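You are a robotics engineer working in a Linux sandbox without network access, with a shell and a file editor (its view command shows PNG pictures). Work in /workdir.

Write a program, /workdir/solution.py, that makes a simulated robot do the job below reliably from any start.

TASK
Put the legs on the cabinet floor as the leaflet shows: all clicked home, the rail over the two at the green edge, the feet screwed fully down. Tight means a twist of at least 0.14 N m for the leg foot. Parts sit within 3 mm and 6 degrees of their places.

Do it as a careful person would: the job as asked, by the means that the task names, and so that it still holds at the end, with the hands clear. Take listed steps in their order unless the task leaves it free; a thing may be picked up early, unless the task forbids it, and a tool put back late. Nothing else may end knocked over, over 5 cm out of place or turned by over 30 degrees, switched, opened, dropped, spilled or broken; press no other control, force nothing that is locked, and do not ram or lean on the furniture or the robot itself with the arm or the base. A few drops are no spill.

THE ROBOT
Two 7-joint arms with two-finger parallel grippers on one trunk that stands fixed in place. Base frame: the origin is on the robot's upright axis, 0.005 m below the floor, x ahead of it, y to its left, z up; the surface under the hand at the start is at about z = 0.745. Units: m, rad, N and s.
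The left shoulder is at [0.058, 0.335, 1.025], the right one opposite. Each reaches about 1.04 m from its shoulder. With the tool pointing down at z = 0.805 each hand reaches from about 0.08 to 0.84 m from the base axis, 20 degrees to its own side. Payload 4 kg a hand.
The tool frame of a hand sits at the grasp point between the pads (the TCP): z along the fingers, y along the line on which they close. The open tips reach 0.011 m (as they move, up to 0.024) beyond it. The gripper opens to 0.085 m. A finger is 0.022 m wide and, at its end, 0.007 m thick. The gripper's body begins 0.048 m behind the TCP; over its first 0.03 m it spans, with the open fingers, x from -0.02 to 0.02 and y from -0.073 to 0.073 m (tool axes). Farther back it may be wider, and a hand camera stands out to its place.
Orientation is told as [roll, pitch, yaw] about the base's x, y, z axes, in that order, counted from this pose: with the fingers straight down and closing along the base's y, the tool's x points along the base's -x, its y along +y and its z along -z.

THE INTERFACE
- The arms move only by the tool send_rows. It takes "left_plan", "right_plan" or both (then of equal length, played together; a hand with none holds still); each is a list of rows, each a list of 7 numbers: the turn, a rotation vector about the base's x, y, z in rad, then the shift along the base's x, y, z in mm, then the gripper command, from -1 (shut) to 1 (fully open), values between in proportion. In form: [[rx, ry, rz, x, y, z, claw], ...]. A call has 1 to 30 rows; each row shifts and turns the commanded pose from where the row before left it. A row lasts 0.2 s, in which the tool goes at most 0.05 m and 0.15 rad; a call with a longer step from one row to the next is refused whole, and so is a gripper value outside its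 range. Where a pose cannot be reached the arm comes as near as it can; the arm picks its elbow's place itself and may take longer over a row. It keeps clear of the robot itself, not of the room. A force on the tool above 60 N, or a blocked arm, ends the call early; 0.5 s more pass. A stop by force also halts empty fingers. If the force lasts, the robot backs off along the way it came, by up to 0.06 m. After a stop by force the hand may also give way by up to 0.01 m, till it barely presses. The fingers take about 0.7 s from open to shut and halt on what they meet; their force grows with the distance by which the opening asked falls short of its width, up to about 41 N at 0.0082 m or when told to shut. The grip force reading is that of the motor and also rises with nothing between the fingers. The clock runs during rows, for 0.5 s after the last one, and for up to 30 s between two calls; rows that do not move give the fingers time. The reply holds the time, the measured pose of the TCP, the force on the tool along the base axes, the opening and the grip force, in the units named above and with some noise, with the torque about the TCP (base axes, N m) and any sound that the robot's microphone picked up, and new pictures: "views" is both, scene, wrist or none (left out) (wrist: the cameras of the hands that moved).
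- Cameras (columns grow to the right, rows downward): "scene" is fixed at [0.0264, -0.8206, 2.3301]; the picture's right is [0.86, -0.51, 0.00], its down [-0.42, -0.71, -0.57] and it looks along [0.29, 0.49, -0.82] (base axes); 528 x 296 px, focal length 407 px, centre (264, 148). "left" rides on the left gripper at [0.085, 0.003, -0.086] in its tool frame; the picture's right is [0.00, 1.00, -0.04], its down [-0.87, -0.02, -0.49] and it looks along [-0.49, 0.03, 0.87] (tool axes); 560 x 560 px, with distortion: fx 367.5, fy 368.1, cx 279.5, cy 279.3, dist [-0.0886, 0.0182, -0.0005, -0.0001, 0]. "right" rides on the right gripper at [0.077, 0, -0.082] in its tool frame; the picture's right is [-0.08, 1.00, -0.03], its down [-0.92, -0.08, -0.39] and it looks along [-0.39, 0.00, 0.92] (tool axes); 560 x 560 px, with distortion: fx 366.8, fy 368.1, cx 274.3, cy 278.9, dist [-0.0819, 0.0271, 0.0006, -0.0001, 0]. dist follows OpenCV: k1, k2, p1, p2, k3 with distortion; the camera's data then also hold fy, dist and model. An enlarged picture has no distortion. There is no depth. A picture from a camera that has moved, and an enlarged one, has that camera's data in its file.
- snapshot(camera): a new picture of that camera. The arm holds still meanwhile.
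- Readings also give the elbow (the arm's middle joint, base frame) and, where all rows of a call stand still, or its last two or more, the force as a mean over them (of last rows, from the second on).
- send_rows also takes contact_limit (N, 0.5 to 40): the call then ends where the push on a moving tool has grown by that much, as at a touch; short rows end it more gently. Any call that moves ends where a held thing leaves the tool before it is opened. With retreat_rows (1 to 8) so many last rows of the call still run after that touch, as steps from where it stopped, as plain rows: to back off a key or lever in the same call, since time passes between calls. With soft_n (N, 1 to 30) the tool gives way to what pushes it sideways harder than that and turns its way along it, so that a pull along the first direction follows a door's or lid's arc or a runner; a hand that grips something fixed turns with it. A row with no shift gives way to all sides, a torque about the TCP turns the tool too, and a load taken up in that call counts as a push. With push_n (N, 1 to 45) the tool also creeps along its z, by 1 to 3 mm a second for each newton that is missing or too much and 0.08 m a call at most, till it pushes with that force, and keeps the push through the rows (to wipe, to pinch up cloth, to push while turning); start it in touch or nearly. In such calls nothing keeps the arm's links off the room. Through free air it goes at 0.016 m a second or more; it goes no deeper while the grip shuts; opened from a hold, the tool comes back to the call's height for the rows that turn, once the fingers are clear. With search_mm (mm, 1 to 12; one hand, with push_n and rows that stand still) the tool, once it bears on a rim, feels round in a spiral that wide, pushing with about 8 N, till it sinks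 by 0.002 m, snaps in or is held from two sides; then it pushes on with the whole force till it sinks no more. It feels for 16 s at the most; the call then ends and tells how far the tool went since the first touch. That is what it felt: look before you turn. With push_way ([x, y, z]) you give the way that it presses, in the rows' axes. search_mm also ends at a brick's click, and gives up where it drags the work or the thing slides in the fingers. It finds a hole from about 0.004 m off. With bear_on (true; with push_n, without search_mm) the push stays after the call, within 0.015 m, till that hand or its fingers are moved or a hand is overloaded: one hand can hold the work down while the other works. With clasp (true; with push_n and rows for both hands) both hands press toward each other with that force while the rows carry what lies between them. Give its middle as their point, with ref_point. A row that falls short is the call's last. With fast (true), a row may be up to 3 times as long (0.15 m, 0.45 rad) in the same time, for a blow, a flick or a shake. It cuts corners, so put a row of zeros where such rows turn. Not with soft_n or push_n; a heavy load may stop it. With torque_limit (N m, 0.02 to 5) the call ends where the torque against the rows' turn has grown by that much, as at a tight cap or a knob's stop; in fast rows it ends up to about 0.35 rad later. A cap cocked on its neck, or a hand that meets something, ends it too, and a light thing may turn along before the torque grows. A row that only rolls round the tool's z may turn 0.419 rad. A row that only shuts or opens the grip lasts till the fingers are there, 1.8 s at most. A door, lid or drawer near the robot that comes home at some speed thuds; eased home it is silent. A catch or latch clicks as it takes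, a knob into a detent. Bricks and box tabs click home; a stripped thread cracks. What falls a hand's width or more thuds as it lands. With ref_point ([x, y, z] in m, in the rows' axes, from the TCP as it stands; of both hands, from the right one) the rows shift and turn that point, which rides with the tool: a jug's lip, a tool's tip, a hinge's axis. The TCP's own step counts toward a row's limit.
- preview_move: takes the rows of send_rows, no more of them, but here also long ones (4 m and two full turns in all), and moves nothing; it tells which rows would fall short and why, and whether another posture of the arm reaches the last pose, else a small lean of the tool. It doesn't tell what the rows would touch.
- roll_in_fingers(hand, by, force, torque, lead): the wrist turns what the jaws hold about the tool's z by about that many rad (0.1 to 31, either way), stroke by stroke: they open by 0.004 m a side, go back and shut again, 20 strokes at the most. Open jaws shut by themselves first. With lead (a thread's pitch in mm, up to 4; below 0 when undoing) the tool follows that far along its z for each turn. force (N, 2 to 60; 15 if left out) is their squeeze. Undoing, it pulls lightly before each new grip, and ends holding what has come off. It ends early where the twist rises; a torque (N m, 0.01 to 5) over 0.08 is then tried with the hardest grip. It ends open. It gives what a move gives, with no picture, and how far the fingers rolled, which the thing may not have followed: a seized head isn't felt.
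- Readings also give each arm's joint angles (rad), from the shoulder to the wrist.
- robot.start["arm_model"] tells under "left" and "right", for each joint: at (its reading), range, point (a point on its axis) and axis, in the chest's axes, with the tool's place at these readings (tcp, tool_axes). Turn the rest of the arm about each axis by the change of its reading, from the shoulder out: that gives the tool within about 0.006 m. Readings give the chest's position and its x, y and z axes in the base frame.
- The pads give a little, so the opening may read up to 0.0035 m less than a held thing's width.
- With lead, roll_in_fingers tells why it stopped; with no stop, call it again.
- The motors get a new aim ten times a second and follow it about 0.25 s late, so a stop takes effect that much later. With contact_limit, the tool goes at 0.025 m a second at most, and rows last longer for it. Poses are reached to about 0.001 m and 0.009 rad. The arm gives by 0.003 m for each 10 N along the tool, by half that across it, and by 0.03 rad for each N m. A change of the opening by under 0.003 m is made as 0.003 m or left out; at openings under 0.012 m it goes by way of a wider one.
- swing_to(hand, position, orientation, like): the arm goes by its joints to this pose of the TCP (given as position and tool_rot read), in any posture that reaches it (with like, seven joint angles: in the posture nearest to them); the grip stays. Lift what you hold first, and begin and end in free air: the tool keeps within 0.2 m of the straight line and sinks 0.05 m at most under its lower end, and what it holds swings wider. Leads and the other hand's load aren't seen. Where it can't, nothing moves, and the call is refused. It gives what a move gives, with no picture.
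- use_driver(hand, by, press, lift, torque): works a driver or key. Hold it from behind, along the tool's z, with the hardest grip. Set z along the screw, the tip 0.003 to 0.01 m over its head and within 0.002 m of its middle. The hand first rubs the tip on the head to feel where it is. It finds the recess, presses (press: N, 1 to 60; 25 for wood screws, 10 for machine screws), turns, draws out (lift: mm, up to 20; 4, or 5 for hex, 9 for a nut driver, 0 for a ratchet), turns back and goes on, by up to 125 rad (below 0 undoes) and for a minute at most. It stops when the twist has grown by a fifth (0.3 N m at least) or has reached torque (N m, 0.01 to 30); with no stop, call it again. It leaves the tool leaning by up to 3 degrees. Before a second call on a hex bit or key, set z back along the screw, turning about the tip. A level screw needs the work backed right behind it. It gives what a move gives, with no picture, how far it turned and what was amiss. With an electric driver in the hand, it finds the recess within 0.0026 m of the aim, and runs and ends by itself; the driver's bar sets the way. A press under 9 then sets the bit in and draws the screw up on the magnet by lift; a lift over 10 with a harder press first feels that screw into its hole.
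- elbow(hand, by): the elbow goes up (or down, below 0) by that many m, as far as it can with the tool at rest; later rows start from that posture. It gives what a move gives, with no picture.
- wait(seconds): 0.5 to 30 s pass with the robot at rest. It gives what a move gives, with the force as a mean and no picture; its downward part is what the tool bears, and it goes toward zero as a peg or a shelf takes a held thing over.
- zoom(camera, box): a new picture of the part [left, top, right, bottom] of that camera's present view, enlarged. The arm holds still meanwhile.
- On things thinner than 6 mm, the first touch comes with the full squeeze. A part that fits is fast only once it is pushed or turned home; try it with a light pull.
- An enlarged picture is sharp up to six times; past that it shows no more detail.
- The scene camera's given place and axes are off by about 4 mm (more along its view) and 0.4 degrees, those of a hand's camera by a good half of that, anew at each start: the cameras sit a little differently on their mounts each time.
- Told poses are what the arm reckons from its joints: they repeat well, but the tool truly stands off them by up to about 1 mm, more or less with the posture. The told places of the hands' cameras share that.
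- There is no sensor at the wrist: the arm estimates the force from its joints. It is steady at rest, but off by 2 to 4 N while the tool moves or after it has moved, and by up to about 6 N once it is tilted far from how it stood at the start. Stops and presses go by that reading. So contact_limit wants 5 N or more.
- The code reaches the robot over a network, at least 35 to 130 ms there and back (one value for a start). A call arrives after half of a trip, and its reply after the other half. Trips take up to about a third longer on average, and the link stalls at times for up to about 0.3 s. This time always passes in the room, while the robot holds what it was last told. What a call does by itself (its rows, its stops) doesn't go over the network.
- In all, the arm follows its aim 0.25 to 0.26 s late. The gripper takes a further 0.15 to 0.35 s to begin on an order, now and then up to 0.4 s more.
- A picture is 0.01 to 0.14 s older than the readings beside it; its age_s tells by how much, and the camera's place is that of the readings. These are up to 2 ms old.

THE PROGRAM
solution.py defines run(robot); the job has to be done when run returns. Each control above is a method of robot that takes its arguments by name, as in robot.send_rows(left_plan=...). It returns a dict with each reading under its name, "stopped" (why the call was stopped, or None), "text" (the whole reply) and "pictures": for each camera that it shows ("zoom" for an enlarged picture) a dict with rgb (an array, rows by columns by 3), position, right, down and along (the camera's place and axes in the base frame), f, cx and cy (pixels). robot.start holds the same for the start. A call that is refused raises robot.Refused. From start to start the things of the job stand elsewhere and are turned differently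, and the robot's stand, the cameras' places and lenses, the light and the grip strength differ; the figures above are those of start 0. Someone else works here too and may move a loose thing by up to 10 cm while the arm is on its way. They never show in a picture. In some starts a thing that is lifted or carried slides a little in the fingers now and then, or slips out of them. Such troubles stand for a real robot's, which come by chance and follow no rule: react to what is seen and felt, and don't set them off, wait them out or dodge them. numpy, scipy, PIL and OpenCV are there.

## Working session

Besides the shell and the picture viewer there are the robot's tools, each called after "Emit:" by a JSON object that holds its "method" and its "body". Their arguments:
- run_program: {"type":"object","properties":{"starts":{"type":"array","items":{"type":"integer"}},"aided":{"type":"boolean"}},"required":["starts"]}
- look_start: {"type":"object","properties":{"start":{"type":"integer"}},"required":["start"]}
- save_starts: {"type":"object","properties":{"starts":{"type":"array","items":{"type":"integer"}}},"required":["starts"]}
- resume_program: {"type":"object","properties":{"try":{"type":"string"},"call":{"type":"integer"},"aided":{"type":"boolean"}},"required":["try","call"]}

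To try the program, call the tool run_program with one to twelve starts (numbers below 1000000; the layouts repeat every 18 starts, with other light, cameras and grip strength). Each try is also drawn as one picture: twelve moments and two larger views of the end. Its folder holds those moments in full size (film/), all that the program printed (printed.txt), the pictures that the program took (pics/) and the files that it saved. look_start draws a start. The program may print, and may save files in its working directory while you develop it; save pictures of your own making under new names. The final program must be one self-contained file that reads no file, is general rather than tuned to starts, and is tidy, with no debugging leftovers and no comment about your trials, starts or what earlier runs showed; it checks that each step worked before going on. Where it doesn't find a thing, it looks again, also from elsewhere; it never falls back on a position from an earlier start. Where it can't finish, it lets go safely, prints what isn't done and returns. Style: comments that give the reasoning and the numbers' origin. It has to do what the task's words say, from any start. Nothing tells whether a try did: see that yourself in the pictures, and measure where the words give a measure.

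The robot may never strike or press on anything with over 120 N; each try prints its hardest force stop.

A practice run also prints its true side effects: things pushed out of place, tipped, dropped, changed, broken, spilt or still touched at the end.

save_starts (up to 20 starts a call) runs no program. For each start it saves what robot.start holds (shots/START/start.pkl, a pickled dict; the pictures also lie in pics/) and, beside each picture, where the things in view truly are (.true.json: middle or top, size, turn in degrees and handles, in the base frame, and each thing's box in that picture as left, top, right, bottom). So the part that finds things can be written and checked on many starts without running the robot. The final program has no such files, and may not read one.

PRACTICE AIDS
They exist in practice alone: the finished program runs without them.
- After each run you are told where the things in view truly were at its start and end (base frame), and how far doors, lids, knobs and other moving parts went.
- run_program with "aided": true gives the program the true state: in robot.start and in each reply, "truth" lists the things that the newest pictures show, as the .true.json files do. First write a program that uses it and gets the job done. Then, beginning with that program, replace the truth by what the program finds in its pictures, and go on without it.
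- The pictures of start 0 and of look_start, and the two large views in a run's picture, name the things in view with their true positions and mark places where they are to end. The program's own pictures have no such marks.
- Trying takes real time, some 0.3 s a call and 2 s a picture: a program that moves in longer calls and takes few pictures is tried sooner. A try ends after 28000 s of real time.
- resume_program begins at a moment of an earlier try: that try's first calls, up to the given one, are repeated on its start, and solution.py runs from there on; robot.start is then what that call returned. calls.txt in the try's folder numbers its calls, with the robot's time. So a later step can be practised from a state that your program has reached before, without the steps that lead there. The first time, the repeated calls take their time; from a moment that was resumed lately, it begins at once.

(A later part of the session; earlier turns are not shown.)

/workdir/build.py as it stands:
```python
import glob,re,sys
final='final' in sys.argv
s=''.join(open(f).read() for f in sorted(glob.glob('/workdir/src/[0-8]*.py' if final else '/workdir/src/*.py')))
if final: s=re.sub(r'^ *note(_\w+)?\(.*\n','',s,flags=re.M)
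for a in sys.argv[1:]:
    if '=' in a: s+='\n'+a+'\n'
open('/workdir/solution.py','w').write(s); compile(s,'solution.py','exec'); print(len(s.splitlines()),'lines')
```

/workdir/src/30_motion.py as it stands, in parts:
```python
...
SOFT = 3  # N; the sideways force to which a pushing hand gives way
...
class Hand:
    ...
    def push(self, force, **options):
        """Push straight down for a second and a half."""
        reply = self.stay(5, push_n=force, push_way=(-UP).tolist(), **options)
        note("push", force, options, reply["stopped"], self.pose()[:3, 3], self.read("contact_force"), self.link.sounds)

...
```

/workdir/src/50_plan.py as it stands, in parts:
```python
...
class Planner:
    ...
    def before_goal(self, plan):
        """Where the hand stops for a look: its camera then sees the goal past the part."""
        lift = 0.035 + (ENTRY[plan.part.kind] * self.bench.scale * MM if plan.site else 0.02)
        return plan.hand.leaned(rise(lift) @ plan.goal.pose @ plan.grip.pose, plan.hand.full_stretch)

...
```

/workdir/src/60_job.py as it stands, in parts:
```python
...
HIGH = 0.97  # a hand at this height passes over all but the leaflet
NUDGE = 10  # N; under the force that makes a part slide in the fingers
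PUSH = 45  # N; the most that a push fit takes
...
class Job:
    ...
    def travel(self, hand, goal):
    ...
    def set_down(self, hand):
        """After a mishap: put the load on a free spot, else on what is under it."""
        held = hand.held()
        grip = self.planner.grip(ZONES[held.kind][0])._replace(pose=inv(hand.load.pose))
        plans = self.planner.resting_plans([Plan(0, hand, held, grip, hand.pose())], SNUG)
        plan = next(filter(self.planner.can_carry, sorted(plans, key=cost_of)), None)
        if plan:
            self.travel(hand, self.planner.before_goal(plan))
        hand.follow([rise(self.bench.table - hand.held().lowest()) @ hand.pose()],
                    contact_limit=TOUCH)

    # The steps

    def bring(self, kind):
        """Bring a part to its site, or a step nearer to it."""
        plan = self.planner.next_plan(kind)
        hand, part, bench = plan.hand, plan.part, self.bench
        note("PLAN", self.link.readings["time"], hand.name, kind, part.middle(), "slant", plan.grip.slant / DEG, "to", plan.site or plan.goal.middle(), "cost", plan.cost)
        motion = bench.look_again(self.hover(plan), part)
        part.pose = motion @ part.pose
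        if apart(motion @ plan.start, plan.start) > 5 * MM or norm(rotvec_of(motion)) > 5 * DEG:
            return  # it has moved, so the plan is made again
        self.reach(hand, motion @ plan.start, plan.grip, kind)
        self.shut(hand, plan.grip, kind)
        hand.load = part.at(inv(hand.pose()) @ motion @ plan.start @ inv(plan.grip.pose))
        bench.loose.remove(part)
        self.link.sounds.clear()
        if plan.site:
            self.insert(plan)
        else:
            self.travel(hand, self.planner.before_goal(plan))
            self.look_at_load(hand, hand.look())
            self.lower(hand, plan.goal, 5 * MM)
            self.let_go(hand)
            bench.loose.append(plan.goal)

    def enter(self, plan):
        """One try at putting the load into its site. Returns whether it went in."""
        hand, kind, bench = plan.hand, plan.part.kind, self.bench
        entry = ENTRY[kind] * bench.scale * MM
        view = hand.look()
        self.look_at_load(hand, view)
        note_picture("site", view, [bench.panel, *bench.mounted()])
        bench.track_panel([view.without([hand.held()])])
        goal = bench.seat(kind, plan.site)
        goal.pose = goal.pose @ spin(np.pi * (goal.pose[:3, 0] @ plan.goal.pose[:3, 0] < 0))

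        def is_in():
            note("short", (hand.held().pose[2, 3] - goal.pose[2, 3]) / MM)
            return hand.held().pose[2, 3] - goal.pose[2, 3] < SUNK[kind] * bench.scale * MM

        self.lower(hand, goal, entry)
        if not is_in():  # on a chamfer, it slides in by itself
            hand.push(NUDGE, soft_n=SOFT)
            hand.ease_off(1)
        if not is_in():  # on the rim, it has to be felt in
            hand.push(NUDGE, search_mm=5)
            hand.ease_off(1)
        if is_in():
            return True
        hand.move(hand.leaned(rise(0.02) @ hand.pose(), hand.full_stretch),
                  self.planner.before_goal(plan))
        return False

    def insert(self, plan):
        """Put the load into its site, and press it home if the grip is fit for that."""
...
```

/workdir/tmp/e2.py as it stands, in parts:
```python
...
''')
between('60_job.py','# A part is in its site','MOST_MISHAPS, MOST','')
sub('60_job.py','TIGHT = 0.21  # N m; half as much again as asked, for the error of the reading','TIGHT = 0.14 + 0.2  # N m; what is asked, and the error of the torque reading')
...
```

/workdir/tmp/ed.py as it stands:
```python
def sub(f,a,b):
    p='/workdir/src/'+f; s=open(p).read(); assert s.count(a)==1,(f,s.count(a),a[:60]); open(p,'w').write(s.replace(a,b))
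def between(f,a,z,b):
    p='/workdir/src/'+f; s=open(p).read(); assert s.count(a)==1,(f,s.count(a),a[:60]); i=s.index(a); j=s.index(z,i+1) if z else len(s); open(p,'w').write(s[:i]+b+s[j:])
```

Emit:
{"method": "run_program", "body": {"starts": [4,5,6,7,8,13], "aided": true}}

```text
start 4: the program ran to its end; ended at 911 s after 520 calls; force stops 0; side effects: none; picture: runs/016_start4/film.png
truly, at the start (base frame, m): plinth rail middle [0.518, -0.616, 0.752], turned -41.0 degrees; knock-in leg holder middle [0.453, 0.206, 0.759], turned -55.0 degrees; knock-in leg holder middle [0.627, 0.181, 0.759], turned -122.0 degrees; knock-in leg holder middle [0.495, 0.401, 0.759], turned 159.0 degrees; knock-in leg holder middle [0.544, -0.432, 0.759], turned -85.0 degrees; cabinet leg middle [0.547, 0.181, 0.762], turned -75.0 degrees; cabinet leg middle [0.747, -0.344, 0.762], turned -146.0 degrees; cabinet leg middle [0.793, 0.278, 0.762], turned -104.0 degrees; cabinet leg middle [0.745, -0.465, 0.762], turned 50.0 degrees; leg foot middle [0.727, 0.184, 0.759], turned 41.0 degrees; leg foot middle [0.618, -0.381, 0.759], turned 3.0 degrees; leg foot middle [0.447, -0.411, 0.759], turned 179.0 degrees; leg foot middle [0.652, -0.457, 0.759], turned -10.0 degrees; cabinet floor panel middle [0.543, -0.113, 0.753], turned -94.0 degrees
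truly, at the end (base frame, m): plinth rail middle [0.518, -0.616, 0.752], turned -41.0 degrees; knock-in leg holder middle [0.612, -0.305, 0.769], turned -97.0 degrees; knock-in leg holder middle [0.469, -0.043, 0.769], turned 83.0 degrees; knock-in leg holder middle [0.439, -0.284, 0.769], turned -97.0 degrees; cabinet leg middle [0.808, -0.156, 0.762], turned 176.0 degrees; cabinet leg middle [0.747, -0.344, 0.762], turned -146.0 degrees; cabinet leg middle [0.538, -0.174, 0.812], turned 94.0 degrees; leg foot middle [0.618, -0.381, 0.759], turned 3.0 degrees; leg foot middle [0.447, -0.411, 0.759], turned 179.0 degrees; leg foot middle [0.652, -0.457, 0.759], turned -10.0 degrees
Looking again, because the panel is no longer where it was.
Looking again, because the panel is no longer where it was.
Looking again, because the panel is no longer where it was.
Looking again, because the panel is no longer where it was.
Looking again, because the leg does not sit at its place.
Looking again, because the panel is no longer where it was.
Not done: the leg at (-125, -90) mm from the panel's middle.
Not done: the leg at (125, -90) mm from the panel's middle.
Not done: the leg at (-125, 90) mm from the panel's middle.
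Not done: the leg at (125, 90) mm from the panel's middle.
Not done: the rail at (0, -90) mm from the panel's middle. cpu 91

start 5: the program ran to its end; ended at 987 s after 547 calls; force stops 0; side effects: none; picture: runs/016_start5/film.png
truly, at the start (base frame, m): plinth rail middle [0.672, -0.428, 0.756], turned 170.0 degrees; knock-in leg holder middle [0.463, 0.376, 0.763], turned 60.0 degrees; knock-in leg holder middle [0.46, -0.288, 0.763], turned 25.0 degrees; knock-in leg holder middle [0.574, 0.396, 0.763], turned 70.0 degrees; knock-in leg holder middle [0.803, 0.391, 0.763], turned -120.0 degrees; cabinet leg middle [0.743, 0.239, 0.767], turned 168.0 degrees; cabinet leg middle [0.809, -0.202, 0.766], turned -90.0 degrees; cabinet leg middle [0.682, 0.335, 0.766], turned -86.0 degrees; cabinet leg middle [0.75, -0.316, 0.798], turned -96.0 degrees; leg foot middle [0.402, 0.5, 0.763], turned 149.0 degrees; leg foot middle [0.706, -0.244, 0.763], turned -76.0 degrees; leg foot middle [0.565, -0.192, 0.763], turned -169.0 degrees; leg foot middle [0.566, -0.324, 0.763], turned 163.0 degrees; cabinet floor panel middle [0.566, 0.043, 0.757], turned -84.0 degrees
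truly, at the end (base frame, m): plinth rail middle [0.672, -0.428, 0.756], turned 170.0 degrees; knock-in leg holder middle [0.457, 0.019, 0.773], turned 64.0 degrees; knock-in leg holder middle [0.507, -0.283, 0.773], turned 64.0 degrees; knock-in leg holder middle [0.617, -0.062, 0.778], turned 64.0 degrees; knock-in leg holder middle [0.347, -0.203, 0.773], turned 64.0 degrees; cabinet leg middle [0.754, -0.042, 0.767], turned -115.0 degrees; cabinet leg middle [0.809, -0.202, 0.766], turned -90.0 degrees; cabinet leg middle [0.555, 0.037, 0.782], turned -143.0 degrees; cabinet leg middle [0.614, -0.067, 0.827], turned -67.0 degrees; leg foot middle [0.402, 0.5, 0.763], turned 149.0 degrees; leg foot middle [0.706, -0.244, 0.763], turned -76.0 degrees; leg foot middle [0.484, -0.355, 0.763], turned -85.0 degrees; leg foot middle [0.552, -0.363, 0.763], turned -154.0 degrees
Looking again, because the panel is no longer where it was.
Looking again, because the panel is no longer where it was.
Looking again, because the panel is no longer where it was.
Looking again, because the panel is no longer where it was.
Looking again, because the panel is no longer where it was.
Looking again, because the left arm fell short.
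Not done: the leg at (-125, -90) mm from the panel's middle.
Not done: the leg at (125, -90) mm from the panel's middle.
Not done: the leg at (125, 90) mm from the panel's middle.
Not done: the rail at (0, -90) mm from the panel's middle. cpu 115

start 6: the program ran to its end; ended at 866 s after 521 calls; force stops 0; side effects: none; picture: runs/016_start6/film.png
truly, at the start (base frame, m): plinth rail middle [0.702, -0.458, 0.749], turned -8.0 degrees; knock-in leg holder middle [0.419, 0.302, 0.756], turned 103.0 degrees; knock-in leg holder middle [0.647, 0.418, 0.756], turned 114.0 degrees; knock-in leg holder middle [0.666, -0.375, 0.756], turned -173.0 degrees; knock-in leg holder middle [0.456, -0.496, 0.756], turned -23.0 degrees; cabinet leg middle [0.829, 0.293, 0.759], turned 166.0 degrees; cabinet leg middle [0.744, -0.275, 0.759], turned 12.0 degrees; cabinet leg middle [0.699, 0.281, 0.759], turned -179.0 degrees; cabinet leg middle [0.792, -0.393, 0.791], turned -96.0 degrees; leg foot middle [0.406, 0.447, 0.756], turned 67.0 degrees; leg foot middle [0.558, 0.222, 0.756], turned -92.0 degrees; leg foot middle [0.458, -0.34, 0.756], turned -174.0 degrees; leg foot middle [0.892, -0.312, 0.756], turned 16.0 degrees; cabinet floor panel middle [0.588, -0.043, 0.75], turned -87.0 degrees; leaflet middle [0.896, 0.016, 0.87], turned -90.0 degrees
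truly, at the end (base frame, m): plinth rail middle [0.702, -0.458, 0.749], turned -8.0 degrees; knock-in leg holder middle [0.686, -0.166, 0.766], turned 93.0 degrees; knock-in leg holder middle [0.671, 0.08, 0.766], turned 93.0 degrees; knock-in leg holder middle [0.509, -0.177, 0.766], turned -87.0 degrees; knock-in leg holder middle [0.494, 0.069, 0.766], turned 93.0 degrees; cabinet leg middle [0.829, 0.293, 0.759], turned 166.0 degrees; cabinet leg middle [0.837, -0.37, 0.759], turned -11.0 degrees; cabinet leg middle [0.699, 0.281, 0.759], turned -179.0 degrees; leg foot middle [0.406, 0.447, 0.756], turned 67.0 degrees; leg foot middle [0.558, 0.222, 0.756], turned -92.0 degrees; leg foot middle [0.458, -0.34, 0.756], turned -174.0 degrees; leg foot middle [0.893, -0.312, 0.756], turned 16.0 degrees
Looking again, because the panel is no longer where it was.
Looking again, because the panel is no longer where it was.
Looking again, because the panel is no longer where it was.
Looking again, because the fingers missed the holder.
Looking again, because the panel is no longer where it was.
Looking again, because the leg is no longer where it was.
Not done: the leg at (-125, -90) mm from the panel's middle.
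Not done: the leg at (125, -90) mm from the panel's middle.
Not done: the leg at (-125, 90) mm from the panel's middle.
Not done: the rail at (0, -90) mm from the panel's middle. cpu 94

start 7: the program ran to its end; ended at 1038 s after 562 calls; force stops 0; side effects: none; picture: runs/016_start7/film.png
truly, at the start (base frame, m): plinth rail middle [0.535, -0.467, 0.749], turned 168.0 degrees; knock-in leg holder middle [0.645, 0.504, 0.756], turned -156.0 degrees; knock-in leg holder middle [0.405, -0.228, 0.756], turned -89.0 degrees; knock-in leg holder middle [0.624, 0.31, 0.756], turned -29.0 degrees; knock-in leg holder middle [0.46, 0.367, 0.756], turned -1.0 degrees; cabinet leg middle [0.799, 0.299, 0.76], turned -160.0 degrees; cabinet leg middle [0.807, -0.257, 0.76], turned -16.0 degrees; cabinet leg middle [0.699, 0.376, 0.76], turned 90.0 degrees; cabinet leg middle [0.8, -0.375, 0.76], turned 87.0 degrees; leg foot middle [0.445, 0.472, 0.756], turned -17.0 degrees; leg foot middle [0.706, -0.227, 0.756], turned -118.0 degrees; leg foot middle [0.503, -0.286, 0.756], turned 97.0 degrees; leg foot middle [0.602, -0.237, 0.756], turned -99.0 degrees; cabinet floor panel middle [0.572, 0.037, 0.75], turned -93.0 degrees; leaflet middle [0.877, 0.013, 0.868], turned -94.0 degrees
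truly, at the end (base frame, m): plinth rail middle [0.535, -0.467, 0.749], turned 168.0 degrees; knock-in leg holder middle [0.46, -0.117, 0.767], turned 85.0 degrees; knock-in leg holder middle [0.652, -0.132, 0.767], turned -95.0 degrees; knock-in leg holder middle [0.674, 0.135, 0.767], turned -95.0 degrees; knock-in leg holder middle [0.481, 0.151, 0.767], turned -95.0 degrees; cabinet leg middle [0.799, 0.299, 0.76], turned -160.0 degrees; cabinet leg middle [0.807, -0.257, 0.76], turned -16.0 degrees; cabinet leg middle [0.674, 0.135, 0.82], turned -57.0 degrees; cabinet leg middle [0.511, 0.01, 0.815], turned 123.0 degrees; leg foot middle [0.445, 0.472, 0.756], turned -17.0 degrees; leg foot middle [0.706, -0.227, 0.756], turned -118.0 degrees; leg foot middle [0.503, -0.286, 0.756], turned 97.0 degrees; leg foot middle [0.602, -0.237, 0.756], turned -99.0 degrees
Looking again, because the panel is no longer where it was.
Looking again, because the holder does not go into its place.
Looking again, because the panel is no longer where it was.
Looking again, because the panel is no longer where it was.
Looking again, because the panel is no longer where it was.
Looking again, because the panel is no longer where it was.
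Not done: the leg at (-125, -90) mm from the panel's middle.
Not done: the leg at (125, -90) mm from the panel's middle.
Not done: the leg at (125, 90) mm from the panel's middle.
Not done: the rail at (0, -90) mm from the panel's middle. cpu 115

start 8: the program ran to its end; ended at 812 s after 470 calls; force stops 0; side effects: none; picture: runs/016_start8/film.png
truly, at the start (base frame, m): plinth rail middle [0.67, -0.478, 0.749], turned 9.0 degrees; knock-in leg holder middle [0.447, 0.322, 0.755], turned -81.0 degrees; knock-in leg holder middle [0.531, -0.237, 0.755], turned -120.0 degrees; knock-in leg holder middle [0.815, -0.319, 0.755], turned -77.0 degrees; knock-in leg holder middle [0.602, 0.415, 0.755], turned 8.0 degrees; cabinet leg middle [0.82, 0.306, 0.759], turned -111.0 degrees; cabinet leg middle [0.73, -0.246, 0.759], turned -165.0 degrees; cabinet leg middle [0.73, 0.307, 0.759], turned 84.0 degrees; cabinet leg middle [0.714, -0.353, 0.759], turned 85.0 degrees; leg foot middle [0.467, 0.413, 0.755], turned 38.0 degrees; leg foot middle [0.541, 0.33, 0.755], turned 10.0 degrees; leg foot middle [0.619, -0.222, 0.755], turned 101.0 degrees; leg foot middle [0.525, -0.375, 0.755], turned 129.0 degrees; cabinet floor panel middle [0.583, 0.027, 0.749], turned -94.0 degrees
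truly, at the end (base frame, m): plinth rail middle [0.67, -0.478, 0.749], turned 9.0 degrees; knock-in leg holder middle [0.498, 0.163, 0.766], turned -94.0 degrees; knock-in leg holder middle [0.669, -0.109, 0.766], turned -94.0 degrees; cabinet leg middle [0.82, 0.306, 0.759], turned -111.0 degrees; cabinet leg middle [0.73, -0.246, 0.759], turned -165.0 degrees; cabinet leg middle [0.73, 0.307, 0.759], turned 84.0 degrees; cabinet leg middle [0.714, -0.353, 0.759], turned 85.0 degrees; leg foot middle [0.467, 0.413, 0.755], turned 38.0 degrees; leg foot middle [0.541, 0.33, 0.755], turned 10.0 degrees; leg foot middle [0.619, -0.222, 0.755], turned 101.0 degrees; leg foot middle [0.525, -0.375, 0.755], turned 129.0 degrees
Looking again, because the panel is no longer where it was.
Looking again, because the holder is no longer where it was.
Looking again, because the panel is no longer where it was.
Looking again, because the panel is no longer where it was.
Looking again, because the panel is no longer where it was.
Looking again, because the holder is no longer where it was.
Not done: the holder at (125, -90) mm from the panel's middle.
Not done: the leg at (-125, -90) mm from the panel's middle.
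Not done: the leg at (125, -90) mm from the panel's middle.
Not done: the leg at (-125, 90) mm from the panel's middle.
Not done: the leg at (125, 90) mm from the panel's middle.
Not done: the rail at (0, -90) mm from the panel's middle. cpu 122

start 13: the program ran to its end; ended at 937 s after 515 calls; force stops 0; side effects: none; picture: runs/016_start13/film.png
truly, at the start (base frame, m): plinth rail middle [0.467, -0.62, 0.759], turned -5.0 degrees; knock-in leg holder middle [0.424, 0.161, 0.766], turned 171.0 degrees; knock-in leg holder middle [0.757, 0.218, 0.766], turned 127.0 degrees; knock-in leg holder middle [0.545, 0.314, 0.766], turned 68.0 degrees; knock-in leg holder middle [0.681, 0.288, 0.766], turned 56.0 degrees; cabinet leg middle [0.552, 0.182, 0.77], turned -128.0 degrees; cabinet leg middle [0.744, -0.394, 0.77], turned -20.0 degrees; cabinet leg middle [0.652, 0.141, 0.77], turned -96.0 degrees; cabinet leg middle [0.634, -0.506, 0.77], turned -97.0 degrees; leg foot middle [0.378, -0.506, 0.766], turned 135.0 degrees; leg foot middle [0.562, -0.482, 0.766], turned -159.0 degrees; leg foot middle [0.861, -0.414, 0.766], turned -129.0 degrees; leg foot middle [0.437, -0.435, 0.766], turned -176.0 degrees; cabinet floor panel middle [0.542, -0.144, 0.76], turned -97.0 degrees
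truly, at the end (base frame, m): plinth rail middle [0.467, -0.62, 0.759], turned -5.0 degrees; knock-in leg holder middle [0.596, -0.41, 0.776], turned 78.0 degrees; knock-in leg holder middle [0.419, -0.372, 0.776], turned 78.0 degrees; knock-in leg holder middle [0.649, -0.164, 0.776], turned 78.0 degrees; cabinet leg middle [0.744, -0.394, 0.77], turned -20.0 degrees; cabinet leg middle [0.652, 0.141, 0.77], turned -96.0 degrees; cabinet leg middle [0.629, -0.533, 0.77], turned -113.0 degrees; leg foot middle [0.378, -0.506, 0.766], turned 135.0 degrees; leg foot middle [0.562, -0.482, 0.766], turned -159.0 degrees; leg foot middle [0.861, -0.414, 0.766], turned -129.0 degrees; leg foot middle [0.433, -0.453, 0.766], turned -174.0 degrees; cabinet floor panel middle [0.534, -0.268, 0.76], turned -102.0 degrees
Looking again, because the panel is no longer where it was.
Looking again, because the panel is no longer where it was.
Looking again, because the fingers missed the holder.
Looking again, because the panel is no longer where it was.
Looking again, because the panel is no longer where it was.
Looking again, because the panel is no longer where it was.
Not done: the leg at (-125, -90) mm from the panel's middle.
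Not done: the leg at (125, -90) mm from the panel's middle.
Not done: the leg at (-125, 90) mm from the panel's middle.
Not done: the leg at (125, 90) mm from the panel's middle.
Not done: the rail at (0, -90) mm from the panel's middle. cpu 105
```

```bash
cd /workdir && ./lg 016 5 150 | grep -v -e PARTS -e residual -e 'HEARD snap' -e 'look again' -e gap -e grasp | sed -n '4,48p'
```

```text
[88] PLAN 149.4 left holder [0.575 0.396 0.762] slant 0.0 to (-125, 90) cost -15.8
[96] settle [-0.163 -0.620 -0.160] [-0.308 -0.011 -0.248] [-0.363 -0.520 -0.560] [-0.308 -0.011 -0.248]
[98] in hand holder 0.90 (-0.7 0.4 -0.4 -0.0 -0.1 0.1) firm 0.90 slid 0.90 (-0.9 0.4 -0.2 -0.1 -0.8 0.1) ERR [-0.2 -0. 0.1] tilt 0.1/0
[98] track panel [0. 0.] 0.0 [0. 0. 0.]
Looking again, because the panel is no longer where it was.
[152] track panel [-0.1 4.2] -0.051 [0.912 0.912 0.912]
[152] PLAN 256.9 left holder [0.634 -0.041 0.781] slant 0.0 to (-125, 90) cost -15.8
[159] settle [0.817 -0.028 0.538] [0.243 -0.081 0.202] [0.617 0.271 -0.261] [0.283 -0.040 0.202]
[161] in hand holder 0.91 (0.0 0.8 -0.2 -0.0 -0.0 0.0) firm 0.91 slid 0.88 (0.1 0.9 -0.3 -0.2 -0.5 -0.0) ERR [0.1 -0.4 -0.2] tilt 0.0/0
[161] track panel [0.046 -0.515] 0.046 [0.973 0.973 0.973]
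[163] settle [-0.434 -1.032 -0.499] [-0.178 0.116 -0.279] [0.065 0.567 1.100] [-0.178 0.116 -0.164]
[164] lower True 6.5 [-0.165 0.332] [1.9 -0.7 -1.5] []
[164] short 6.5
[165] push 10 {'soft_n': 3} [0.641 0.175 0.800] [-1. 0.9 8.8] []
[166] ease 1 True [0.641 0.175 0.800] [1.7 0.1 -1. ] []
[166] short 6.3
[167] push 10 {'search_mm': 5} [0.636 0.177 0.797] [0.3 -5. 5.8] []
[168] ease 1 True [0.636 0.177 0.797] [2.4 -0.5 -2.2] []
[168] short 3.1
[169] push 45 {'soft_n': 3} [0.636 0.176 0.791] [-8.5 1.1 37.1] ['snap']
[170] ease 1 True [0.636 0.176 0.791] [-2.3 1.5 4.8] ['snap']
[175] track panel [-4.3 1.4] 0.841 [0.929 1. 1. ]
[175] height holder (-125, 90) 0.856 [-0.292 -0.594 0.099] ERR [-0.2 -0. -0.2] tilt 0.2/0
[175] PLAN 322.0 right holder [0.459 -0.288 0.762] slant -7.5 to (125, 90) cost -14.9
[182] settle [0.628 -0.802 0.187] [0.103 -0.129 -0.181] [-0.471 -0.302 -0.012] [-0.009 -0.119 -0.166]
[184] in hand holder 0.92 (-0.2 -0.4 -0.2 -0.0 -0.1 -0.1) firm 0.92 slid 0.93 (-0.4 -0.4 0.0 -0.1 -0.9 0.1) ERR [-0.2 -0.1 -0. ] tilt 0.1/0
[184] track panel [0. 0.] 0.0 [0. 0. 0.]
Looking again, because the panel is no longer where it was.
[240] track panel [4.3 3.3] -0.037 [0.893 0.894 0.894]
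[240] PLAN 422.0 right holder [0.635 -0.040 0.781] slant 0.0 to (125, 90) cost -14.9
[245] settle [-0.068 0.486 0.538] [-0.288 -0.284 0.263] [0.032 0.386 0.338] [-0.171 0.172 0.147]
[247] in hand holder 0.93 (-0.1 -0.3 -0.3 0.0 -0.0 -0.0) firm 0.93 slid 0.90 (0.1 -0.3 -0.5 0.2 -0.4 0.0) ERR [0.1 -0.3 -0.1] tilt 0.0/0
[247] track panel [0.130 -0.781] 0.068 [0.928 0.928 0.928]
[249] settle [-0.334 -0.322 -0.304] [0.086 -0.057 0.150] [-0.334 -0.522 0.395] [-0.005 -0.125 0.207]
[250] lower True 7.4 [-0.665 0.022] [0.4 2. -0.8] []
[250] short 7.4
[251] push 10 {'soft_n': 3} [0.665 -0.071 0.800] [-2.5 1.2 8.8] []
[252] ease 1 True [0.665 -0.071 0.800] [0.1 1.7 -0.1] []
[252] short 6.8
[253] push 10 {'search_mm': 5} [0.664 -0.070 0.797] [-3.6 -4.4 9.4] []
[254] ease 1 True [0.664 -0.070 0.797] [-1.8 -2.2 0.8] []
[254] short 4.1
[255] push 45 {'soft_n': 3} [0.665 -0.070 0.792 ] [-7.8 -4. 31.4] ['snap']
[256] ease 1 True [0.665 -0.070 0.792 ] [-3.4 -1.1 1.4] ['snap']
[261] track panel [-3. -0.9] 0.123 [0.943 1. 1. ]
```

```bash
cd /workdir && cat > tmp/e3.py <<'EOF'
from ed import *
sub('60_job.py','''        if plan.site:
            self.insert(plan)
        else:
            self.travel(hand, self.planner.before_goal(plan))
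''','''        self.travel(hand, self.planner.before_goal(plan))
        if plan.site:
            self.insert(plan)
        else:
''')
sub('60_job.py','hand.push(NUDGE, soft_n=SOFT)','hand.push(NUDGE[kind], soft_n=SOFT)')
sub('60_job.py','hand.push(NUDGE, search_mm=5)','hand.push(NUDGE[kind], search_mm=5)')
sub('60_job.py','NUDGE = 10  # N; under the force that makes a part slide in the fingers','''# N; enough to start a part into its site, too little to shift it in the fingers.
NUDGE = {"holder": 30, "leg": 10, "rail": 10, "foot": 10}''')
EOF
cd tmp && python3 e3.py && cd .. && python3 build.py MOST_MISHAPS=6
```

```text
1816 lines
```

Emit:
{"method": "run_program", "body": {"starts": [4,5,6,7,8,13], "aided": true}}

```text
start 4: the program ran to its end; ended at 1160 s after 483 calls; force stops 0; side effects: none; picture: runs/017_start4/film.png
truly, at the start (base frame, m): plinth rail middle [0.518, -0.616, 0.752], turned -41.0 degrees; knock-in leg holder middle [0.453, 0.206, 0.759], turned -55.0 degrees; knock-in leg holder middle [0.627, 0.181, 0.759], turned -122.0 degrees; knock-in leg holder middle [0.495, 0.401, 0.759], turned 159.0 degrees; knock-in leg holder middle [0.544, -0.432, 0.759], turned -85.0 degrees; cabinet leg middle [0.547, 0.181, 0.762], turned -75.0 degrees; cabinet leg middle [0.747, -0.344, 0.762], turned -146.0 degrees; cabinet leg middle [0.793, 0.278, 0.762], turned -104.0 degrees; cabinet leg middle [0.745, -0.465, 0.762], turned 50.0 degrees; leg foot middle [0.727, 0.184, 0.759], turned 41.0 degrees; leg foot middle [0.618, -0.381, 0.759], turned 3.0 degrees; leg foot middle [0.447, -0.411, 0.759], turned 179.0 degrees; leg foot middle [0.652, -0.457, 0.759], turned -10.0 degrees; cabinet floor panel middle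 [0.543, -0.113, 0.753], turned -94.0 degrees
truly, at the end (base frame, m): plinth rail middle [0.457, -0.106, 0.836], turned 86.0 degrees; knock-in leg holder middle [0.622, -0.24, 0.769], turned -94.0 degrees; knock-in leg holder middle [0.465, 0.015, 0.769], turned 86.0 degrees; knock-in leg holder middle [0.448, -0.228, 0.769], turned -94.0 degrees; cabinet leg middle [0.622, -0.24, 0.817], turned 175.0 degrees; cabinet leg middle [0.448, -0.228, 0.817], turned 121.0 degrees; leg foot middle [0.448, -0.228, 0.865], turned -175.0 degrees; leg foot middle [0.465, 0.015, 0.865], turned 45.0 degrees; leg foot middle [0.622, -0.24, 0.865], turned -169.0 degrees
All parts are home and the feet are tight. cpu 35

start 5: the program ran to its end; ended at 1197 s after 490 calls; force stops 0; side effects: none; picture: runs/017_start5/film.png
truly, at the start (base frame, m): plinth rail middle [0.672, -0.428, 0.756], turned 170.0 degrees; knock-in leg holder middle [0.463, 0.376, 0.763], turned 60.0 degrees; knock-in leg holder middle [0.46, -0.288, 0.763], turned 25.0 degrees; knock-in leg holder middle [0.574, 0.396, 0.763], turned 70.0 degrees; knock-in leg holder middle [0.803, 0.391, 0.763], turned -120.0 degrees; cabinet leg middle [0.743, 0.239, 0.767], turned 168.0 degrees; cabinet leg middle [0.809, -0.202, 0.766], turned -90.0 degrees; cabinet leg middle [0.682, 0.335, 0.766], turned -86.0 degrees; cabinet leg middle [0.75, -0.316, 0.798], turned -96.0 degrees; leg foot middle [0.402, 0.5, 0.763], turned 149.0 degrees; leg foot middle [0.706, -0.244, 0.763], turned -76.0 degrees; leg foot middle [0.565, -0.192, 0.763], turned -169.0 degrees; leg foot middle [0.566, -0.324, 0.763], turned 163.0 degrees; cabinet floor panel middle [0.566, 0.043, 0.757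], turned -84.0 degrees
truly, at the end (base frame, m): plinth rail middle [0.477, 0.033, 0.842], turned -84.0 degrees; knock-in leg holder middle [0.465, 0.158, 0.773], turned 96.0 degrees; knock-in leg holder middle [0.668, -0.071, 0.773], turned 96.0 degrees; knock-in leg holder middle [0.643, 0.176, 0.773], turned 96.0 degrees; knock-in leg holder middle [0.49, -0.09, 0.773], turned -84.0 degrees; cabinet leg middle [0.49, -0.09, 0.822], turned -62.0 degrees; cabinet leg middle [0.465, 0.158, 0.822], turned -39.0 degrees; cabinet leg middle [0.668, -0.071, 0.822], turned -143.0 degrees; cabinet leg middle [0.643, 0.176, 0.822], turned -60.0 degrees; leg foot middle [0.643, 0.176, 0.871], turned -156.0 degrees; leg foot middle [0.465, 0.158, 0.871], turned 56.0 degrees; leg foot middle [0.49, -0.09, 0.871], turned -125.0 degrees; leg foot middle [0.668, -0.071, 0.871], turned -92.0 degrees
All parts are home and the feet are tight. cpu 40

start 6: the program ran to its end; ended at 1324 s after 562 calls; force stops 0; side effects: none; picture: runs/017_start6/film.png
truly, at the start (base frame, m): plinth rail middle [0.702, -0.458, 0.749], turned -8.0 degrees; knock-in leg holder middle [0.419, 0.302, 0.756], turned 103.0 degrees; knock-in leg holder middle [0.647, 0.418, 0.756], turned 114.0 degrees; knock-in leg holder middle [0.666, -0.375, 0.756], turned -173.0 degrees; knock-in leg holder middle [0.456, -0.496, 0.756], turned -23.0 degrees; cabinet leg middle [0.829, 0.293, 0.759], turned 166.0 degrees; cabinet leg middle [0.744, -0.275, 0.759], turned 12.0 degrees; cabinet leg middle [0.699, 0.281, 0.759], turned -179.0 degrees; cabinet leg middle [0.792, -0.393, 0.791], turned -96.0 degrees; leg foot middle [0.406, 0.447, 0.756], turned 67.0 degrees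; leg foot middle [0.558, 0.222, 0.756], turned -92.0 degrees; leg foot middle [0.458, -0.34, 0.756], turned -174.0 degrees; leg foot middle [0.892, -0.312, 0.756], turned 16.0 degrees; cabinet floor panel middle [0.588, -0.043, 0.75], turned -87.0 degrees; leaflet middle [0.896, 0.016, 0.87], turned -90.0 degrees
truly, at the end (base frame, m): plinth rail middle [0.5, -0.047, 0.834], turned 93.0 degrees; knock-in leg holder middle [0.67, 0.086, 0.766], turned 93.0 degrees; knock-in leg holder middle [0.506, -0.17, 0.766], turned -87.0 degrees; knock-in leg holder middle [0.492, 0.076, 0.766], turned 93.0 degrees; cabinet leg middle [0.67, 0.086, 0.815], turned 163.0 degrees; cabinet leg middle [0.506, -0.17, 0.815], turned 53.0 degrees; leg foot middle [0.67, 0.086, 0.864], turned -74.0 degrees; leg foot middle [0.683, -0.16, 0.864], turned -148.0 degrees; leg foot middle [0.492, 0.076, 0.864], turned 72.0 degrees
Looking again, because the holder slipped out of the fingers.
All parts are home and the feet are tight. cpu 54

start 7: the program ran to its end; ended at 1194 s after 490 calls; force stops 0; side effects: none; picture: runs/017_start7/film.png
truly, at the start (base frame, m): plinth rail middle [0.535, -0.467, 0.749], turned 168.0 degrees; knock-in leg holder middle [0.645, 0.504, 0.756], turned -156.0 degrees; knock-in leg holder middle [0.405, -0.228, 0.756], turned -89.0 degrees; knock-in leg holder middle [0.624, 0.31, 0.756], turned -29.0 degrees; knock-in leg holder middle [0.46, 0.367, 0.756], turned -1.0 degrees; cabinet leg middle [0.799, 0.299, 0.76], turned -160.0 degrees; cabinet leg middle [0.807, -0.257, 0.76], turned -16.0 degrees; cabinet leg middle [0.699, 0.376, 0.76], turned 90.0 degrees; cabinet leg middle [0.8, -0.375, 0.76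], turned 87.0 degrees; leg foot middle [0.445, 0.472, 0.756], turned -17.0 degrees; leg foot middle [0.706, -0.227, 0.756], turned -118.0 degrees; leg foot middle [0.503, -0.286, 0.756], turned 97.0 degrees; leg foot middle [0.602, -0.237, 0.756], turned -99.0 degrees; cabinet floor panel middle [0.572, 0.037, 0.75], turned -93.0 degrees; leaflet middle [0.877, 0.013, 0.868], turned -94.0 degrees
truly, at the end (base frame, m): plinth rail middle [0.476, 0.043, 0.842], turned -93.0 degrees; knock-in leg holder middle [0.47, -0.092, 0.767], turned 87.0 degrees; knock-in leg holder middle [0.675, 0.167, 0.767], turned -93.0 degrees; knock-in leg holder middle [0.662, -0.101, 0.767], turned -93.0 degrees; knock-in leg holder middle [0.483, 0.176, 0.767], turned -93.0 degrees; cabinet leg middle [0.483, 0.176, 0.82], turned -43.0 degrees; cabinet leg middle [0.675, 0.167, 0.82], turned -119.0 degrees; cabinet leg middle [0.662, -0.101, 0.82], turned -90.0 degrees; leg foot middle [0.675, 0.167, 0.873], turned -16.0 degrees; leg foot middle [0.483, 0.176, 0.873], turned -44.0 degrees; leg foot middle [0.47, -0.092, 0.873], turned 137.0 degrees; leg foot middle [0.662, -0.101, 0.873], turned -56.0 degrees
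All parts are home and the feet are tight. cpu 42

start 8: the program ran to its end; ended at 1650 s after 711 calls; force stops 0; side effects: none; picture: runs/017_start8/film.png
truly, at the start (base frame, m): plinth rail middle [0.67, -0.478, 0.749], turned 9.0 degrees; knock-in leg holder middle [0.447, 0.322, 0.755], turned -81.0 degrees; knock-in leg holder middle [0.531, -0.237, 0.755], turned -120.0 degrees; knock-in leg holder middle [0.815, -0.319, 0.755], turned -77.0 degrees; knock-in leg holder middle [0.602, 0.415, 0.755], turned 8.0 degrees; cabinet leg middle [0.82, 0.306, 0.759], turned -111.0 degrees; cabinet leg middle [0.73, -0.246, 0.759], turned -165.0 degrees; cabinet leg middle [0.73, 0.307, 0.759], turned 84.0 degrees; cabinet leg middle [0.714, -0.353, 0.759], turned 85.0 degrees; leg foot middle [0.467, 0.413, 0.755], turned 38.0 degrees; leg foot middle [0.541, 0.33, 0.755], turned 10.0 degrees; leg foot middle [0.619, -0.222, 0.755], turned 101.0 degrees; leg foot middle [0.525, -0.375, 0.755], turned 129.0 degrees; cabinet floor panel middle [0.583, 0.027, 0.749], turned -94.0 degrees
truly, at the end (base frame, m): plinth rail middle [0.49, 0.034, 0.838], turned 86.0 degrees; knock-in leg holder middle [0.668, -0.109, 0.766], turned -94.0 degrees; knock-in leg holder middle [0.481, -0.096, 0.766], turned -94.0 degrees; knock-in leg holder middle [0.498, 0.163, 0.766], turned -94.0 degrees; cabinet leg middle [0.498, 0.163, 0.817], turned -104.0 degrees; cabinet leg middle [0.481, -0.096, 0.817], turned 40.0 degrees; cabinet leg middle [0.668, -0.109, 0.817], turned -149.0 degrees; leg foot middle [0.498, 0.163, 0.869], turned -111.0 degrees; leg foot middle [0.668, -0.109, 0.869], turned -20.0 degrees; leg foot middle [0.481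, -0.096, 0.869], turned 44.0 degrees
Looking again, because the fingers met something on their way to the holder.
Looking again, because the left hand finds no clear way.
Looking again, because the left hand finds no clear way.
Looking again, because the left hand finds no clear way.
All parts are home and the feet are tight. cpu 118

start 13: the program ran to its end; ended at 1287 s after 471 calls; force stops 0; side effects: none; picture: runs/017_start13/film.png
truly, at the start (base frame, m): plinth rail middle [0.467, -0.62, 0.759], turned -5.0 degrees; knock-in leg holder middle [0.424, 0.161, 0.766], turned 171.0 degrees; knock-in leg holder middle [0.757, 0.218, 0.766], turned 127.0 degrees; knock-in leg holder middle [0.545, 0.314, 0.766], turned 68.0 degrees; knock-in leg holder middle [0.681, 0.288, 0.766], turned 56.0 degrees; cabinet leg middle [0.552, 0.182, 0.77], turned -128.0 degrees; cabinet leg middle [0.744, -0.394, 0.77], turned -20.0 degrees; cabinet leg middle [0.652, 0.141, 0.77], turned -96.0 degrees; cabinet leg middle [0.634, -0.506, 0.77], turned -97.0 degrees; leg foot middle [0.378, -0.506, 0.766], turned 135.0 degrees; leg foot middle [0.562, -0.482, 0.766], turned -159.0 degrees; leg foot middle [0.861, -0.414, 0.766], turned -129.0 degrees; leg foot middle [0.437, -0.435, 0.766], turned -176.0 degrees; cabinet floor panel middle [0.542, -0.144, 0.76], turned -97.0 degrees
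truly, at the end (base frame, m): plinth rail middle [0.454, -0.133, 0.846], turned 83.0 degrees; knock-in leg holder middle [0.438, -0.258, 0.776], turned 83.0 degrees; knock-in leg holder middle [0.648, -0.031, 0.776], turned 83.0 degrees; cabinet leg middle [0.438, -0.258, 0.826], turned 68.0 degrees; cabinet leg middle [0.648, -0.031, 0.826], turned -86.0 degrees; leg foot middle [0.648, -0.031, 0.876], turned -95.0 degrees; leg foot middle [0.438, -0.258, 0.876], turned -16.0 degrees
All parts are home and the feet are tight. cpu 39
```

```bash
cd /workdir && wc -l src/*.py && cat build.py && cat lg && ls && ls runs 2>/dev/null | tail -20
```

```text
  106 src/00_head.py
  162 src/10_shapes.py
  328 src/20_vision.py
  225 src/30_motion.py
  273 src/40_bench.py
  233 src/50_plan.py
  417 src/60_job.py
   70 src/90_debug.py
 1814 total
import glob,re,sys
final='final' in sys.argv
s=''.join(open(f).read() for f in sorted(glob.glob('/workdir/src/[0-8]*.py' if final else '/workdir/src/*.py')))
if final: s=re.sub(r'^ *note(_\w+)?\(.*\n','',s,flags=re.M)
for a in sys.argv[1:]:
    if '=' in a: s+='\n'+a+'\n'
open('/workdir/solution.py','w').write(s); compile(s,'solution.py','exec'); print(len(s.splitlines()),'lines')
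#!/bin/bash
grep -v -e '^Not done' -e '^      ' -e patch -e '\]     \[' -e 'placed?' -e leaflet -e '\] rail' runs/$1_start$2/log.txt | sed -E 's/None //; s/  +/ /g; s/\[\("(left|right) joints allow[^]]*\]\),? ?//; s/; the commanded pose is now the measured one//; s/stopped in row [0-9]+ \((left|right) hand\): //; s/\[ /[/g; s/([0-9]\.[0-9]{3})[0-9]/\1/g' | cut -c1-${3:-200}
build.py
lg
lib0.py
pics
runs
shots
solution.py
src
start0
tmp
011_start3
012_start0
012_start1
012_start2
012_start3
013_start3
014_start1
015_start3
016_start13
016_start4
016_start5
016_start6
016_start7
016_start8
017_start13
017_start4
017_start5
017_start6
017_start7
017_start8
```

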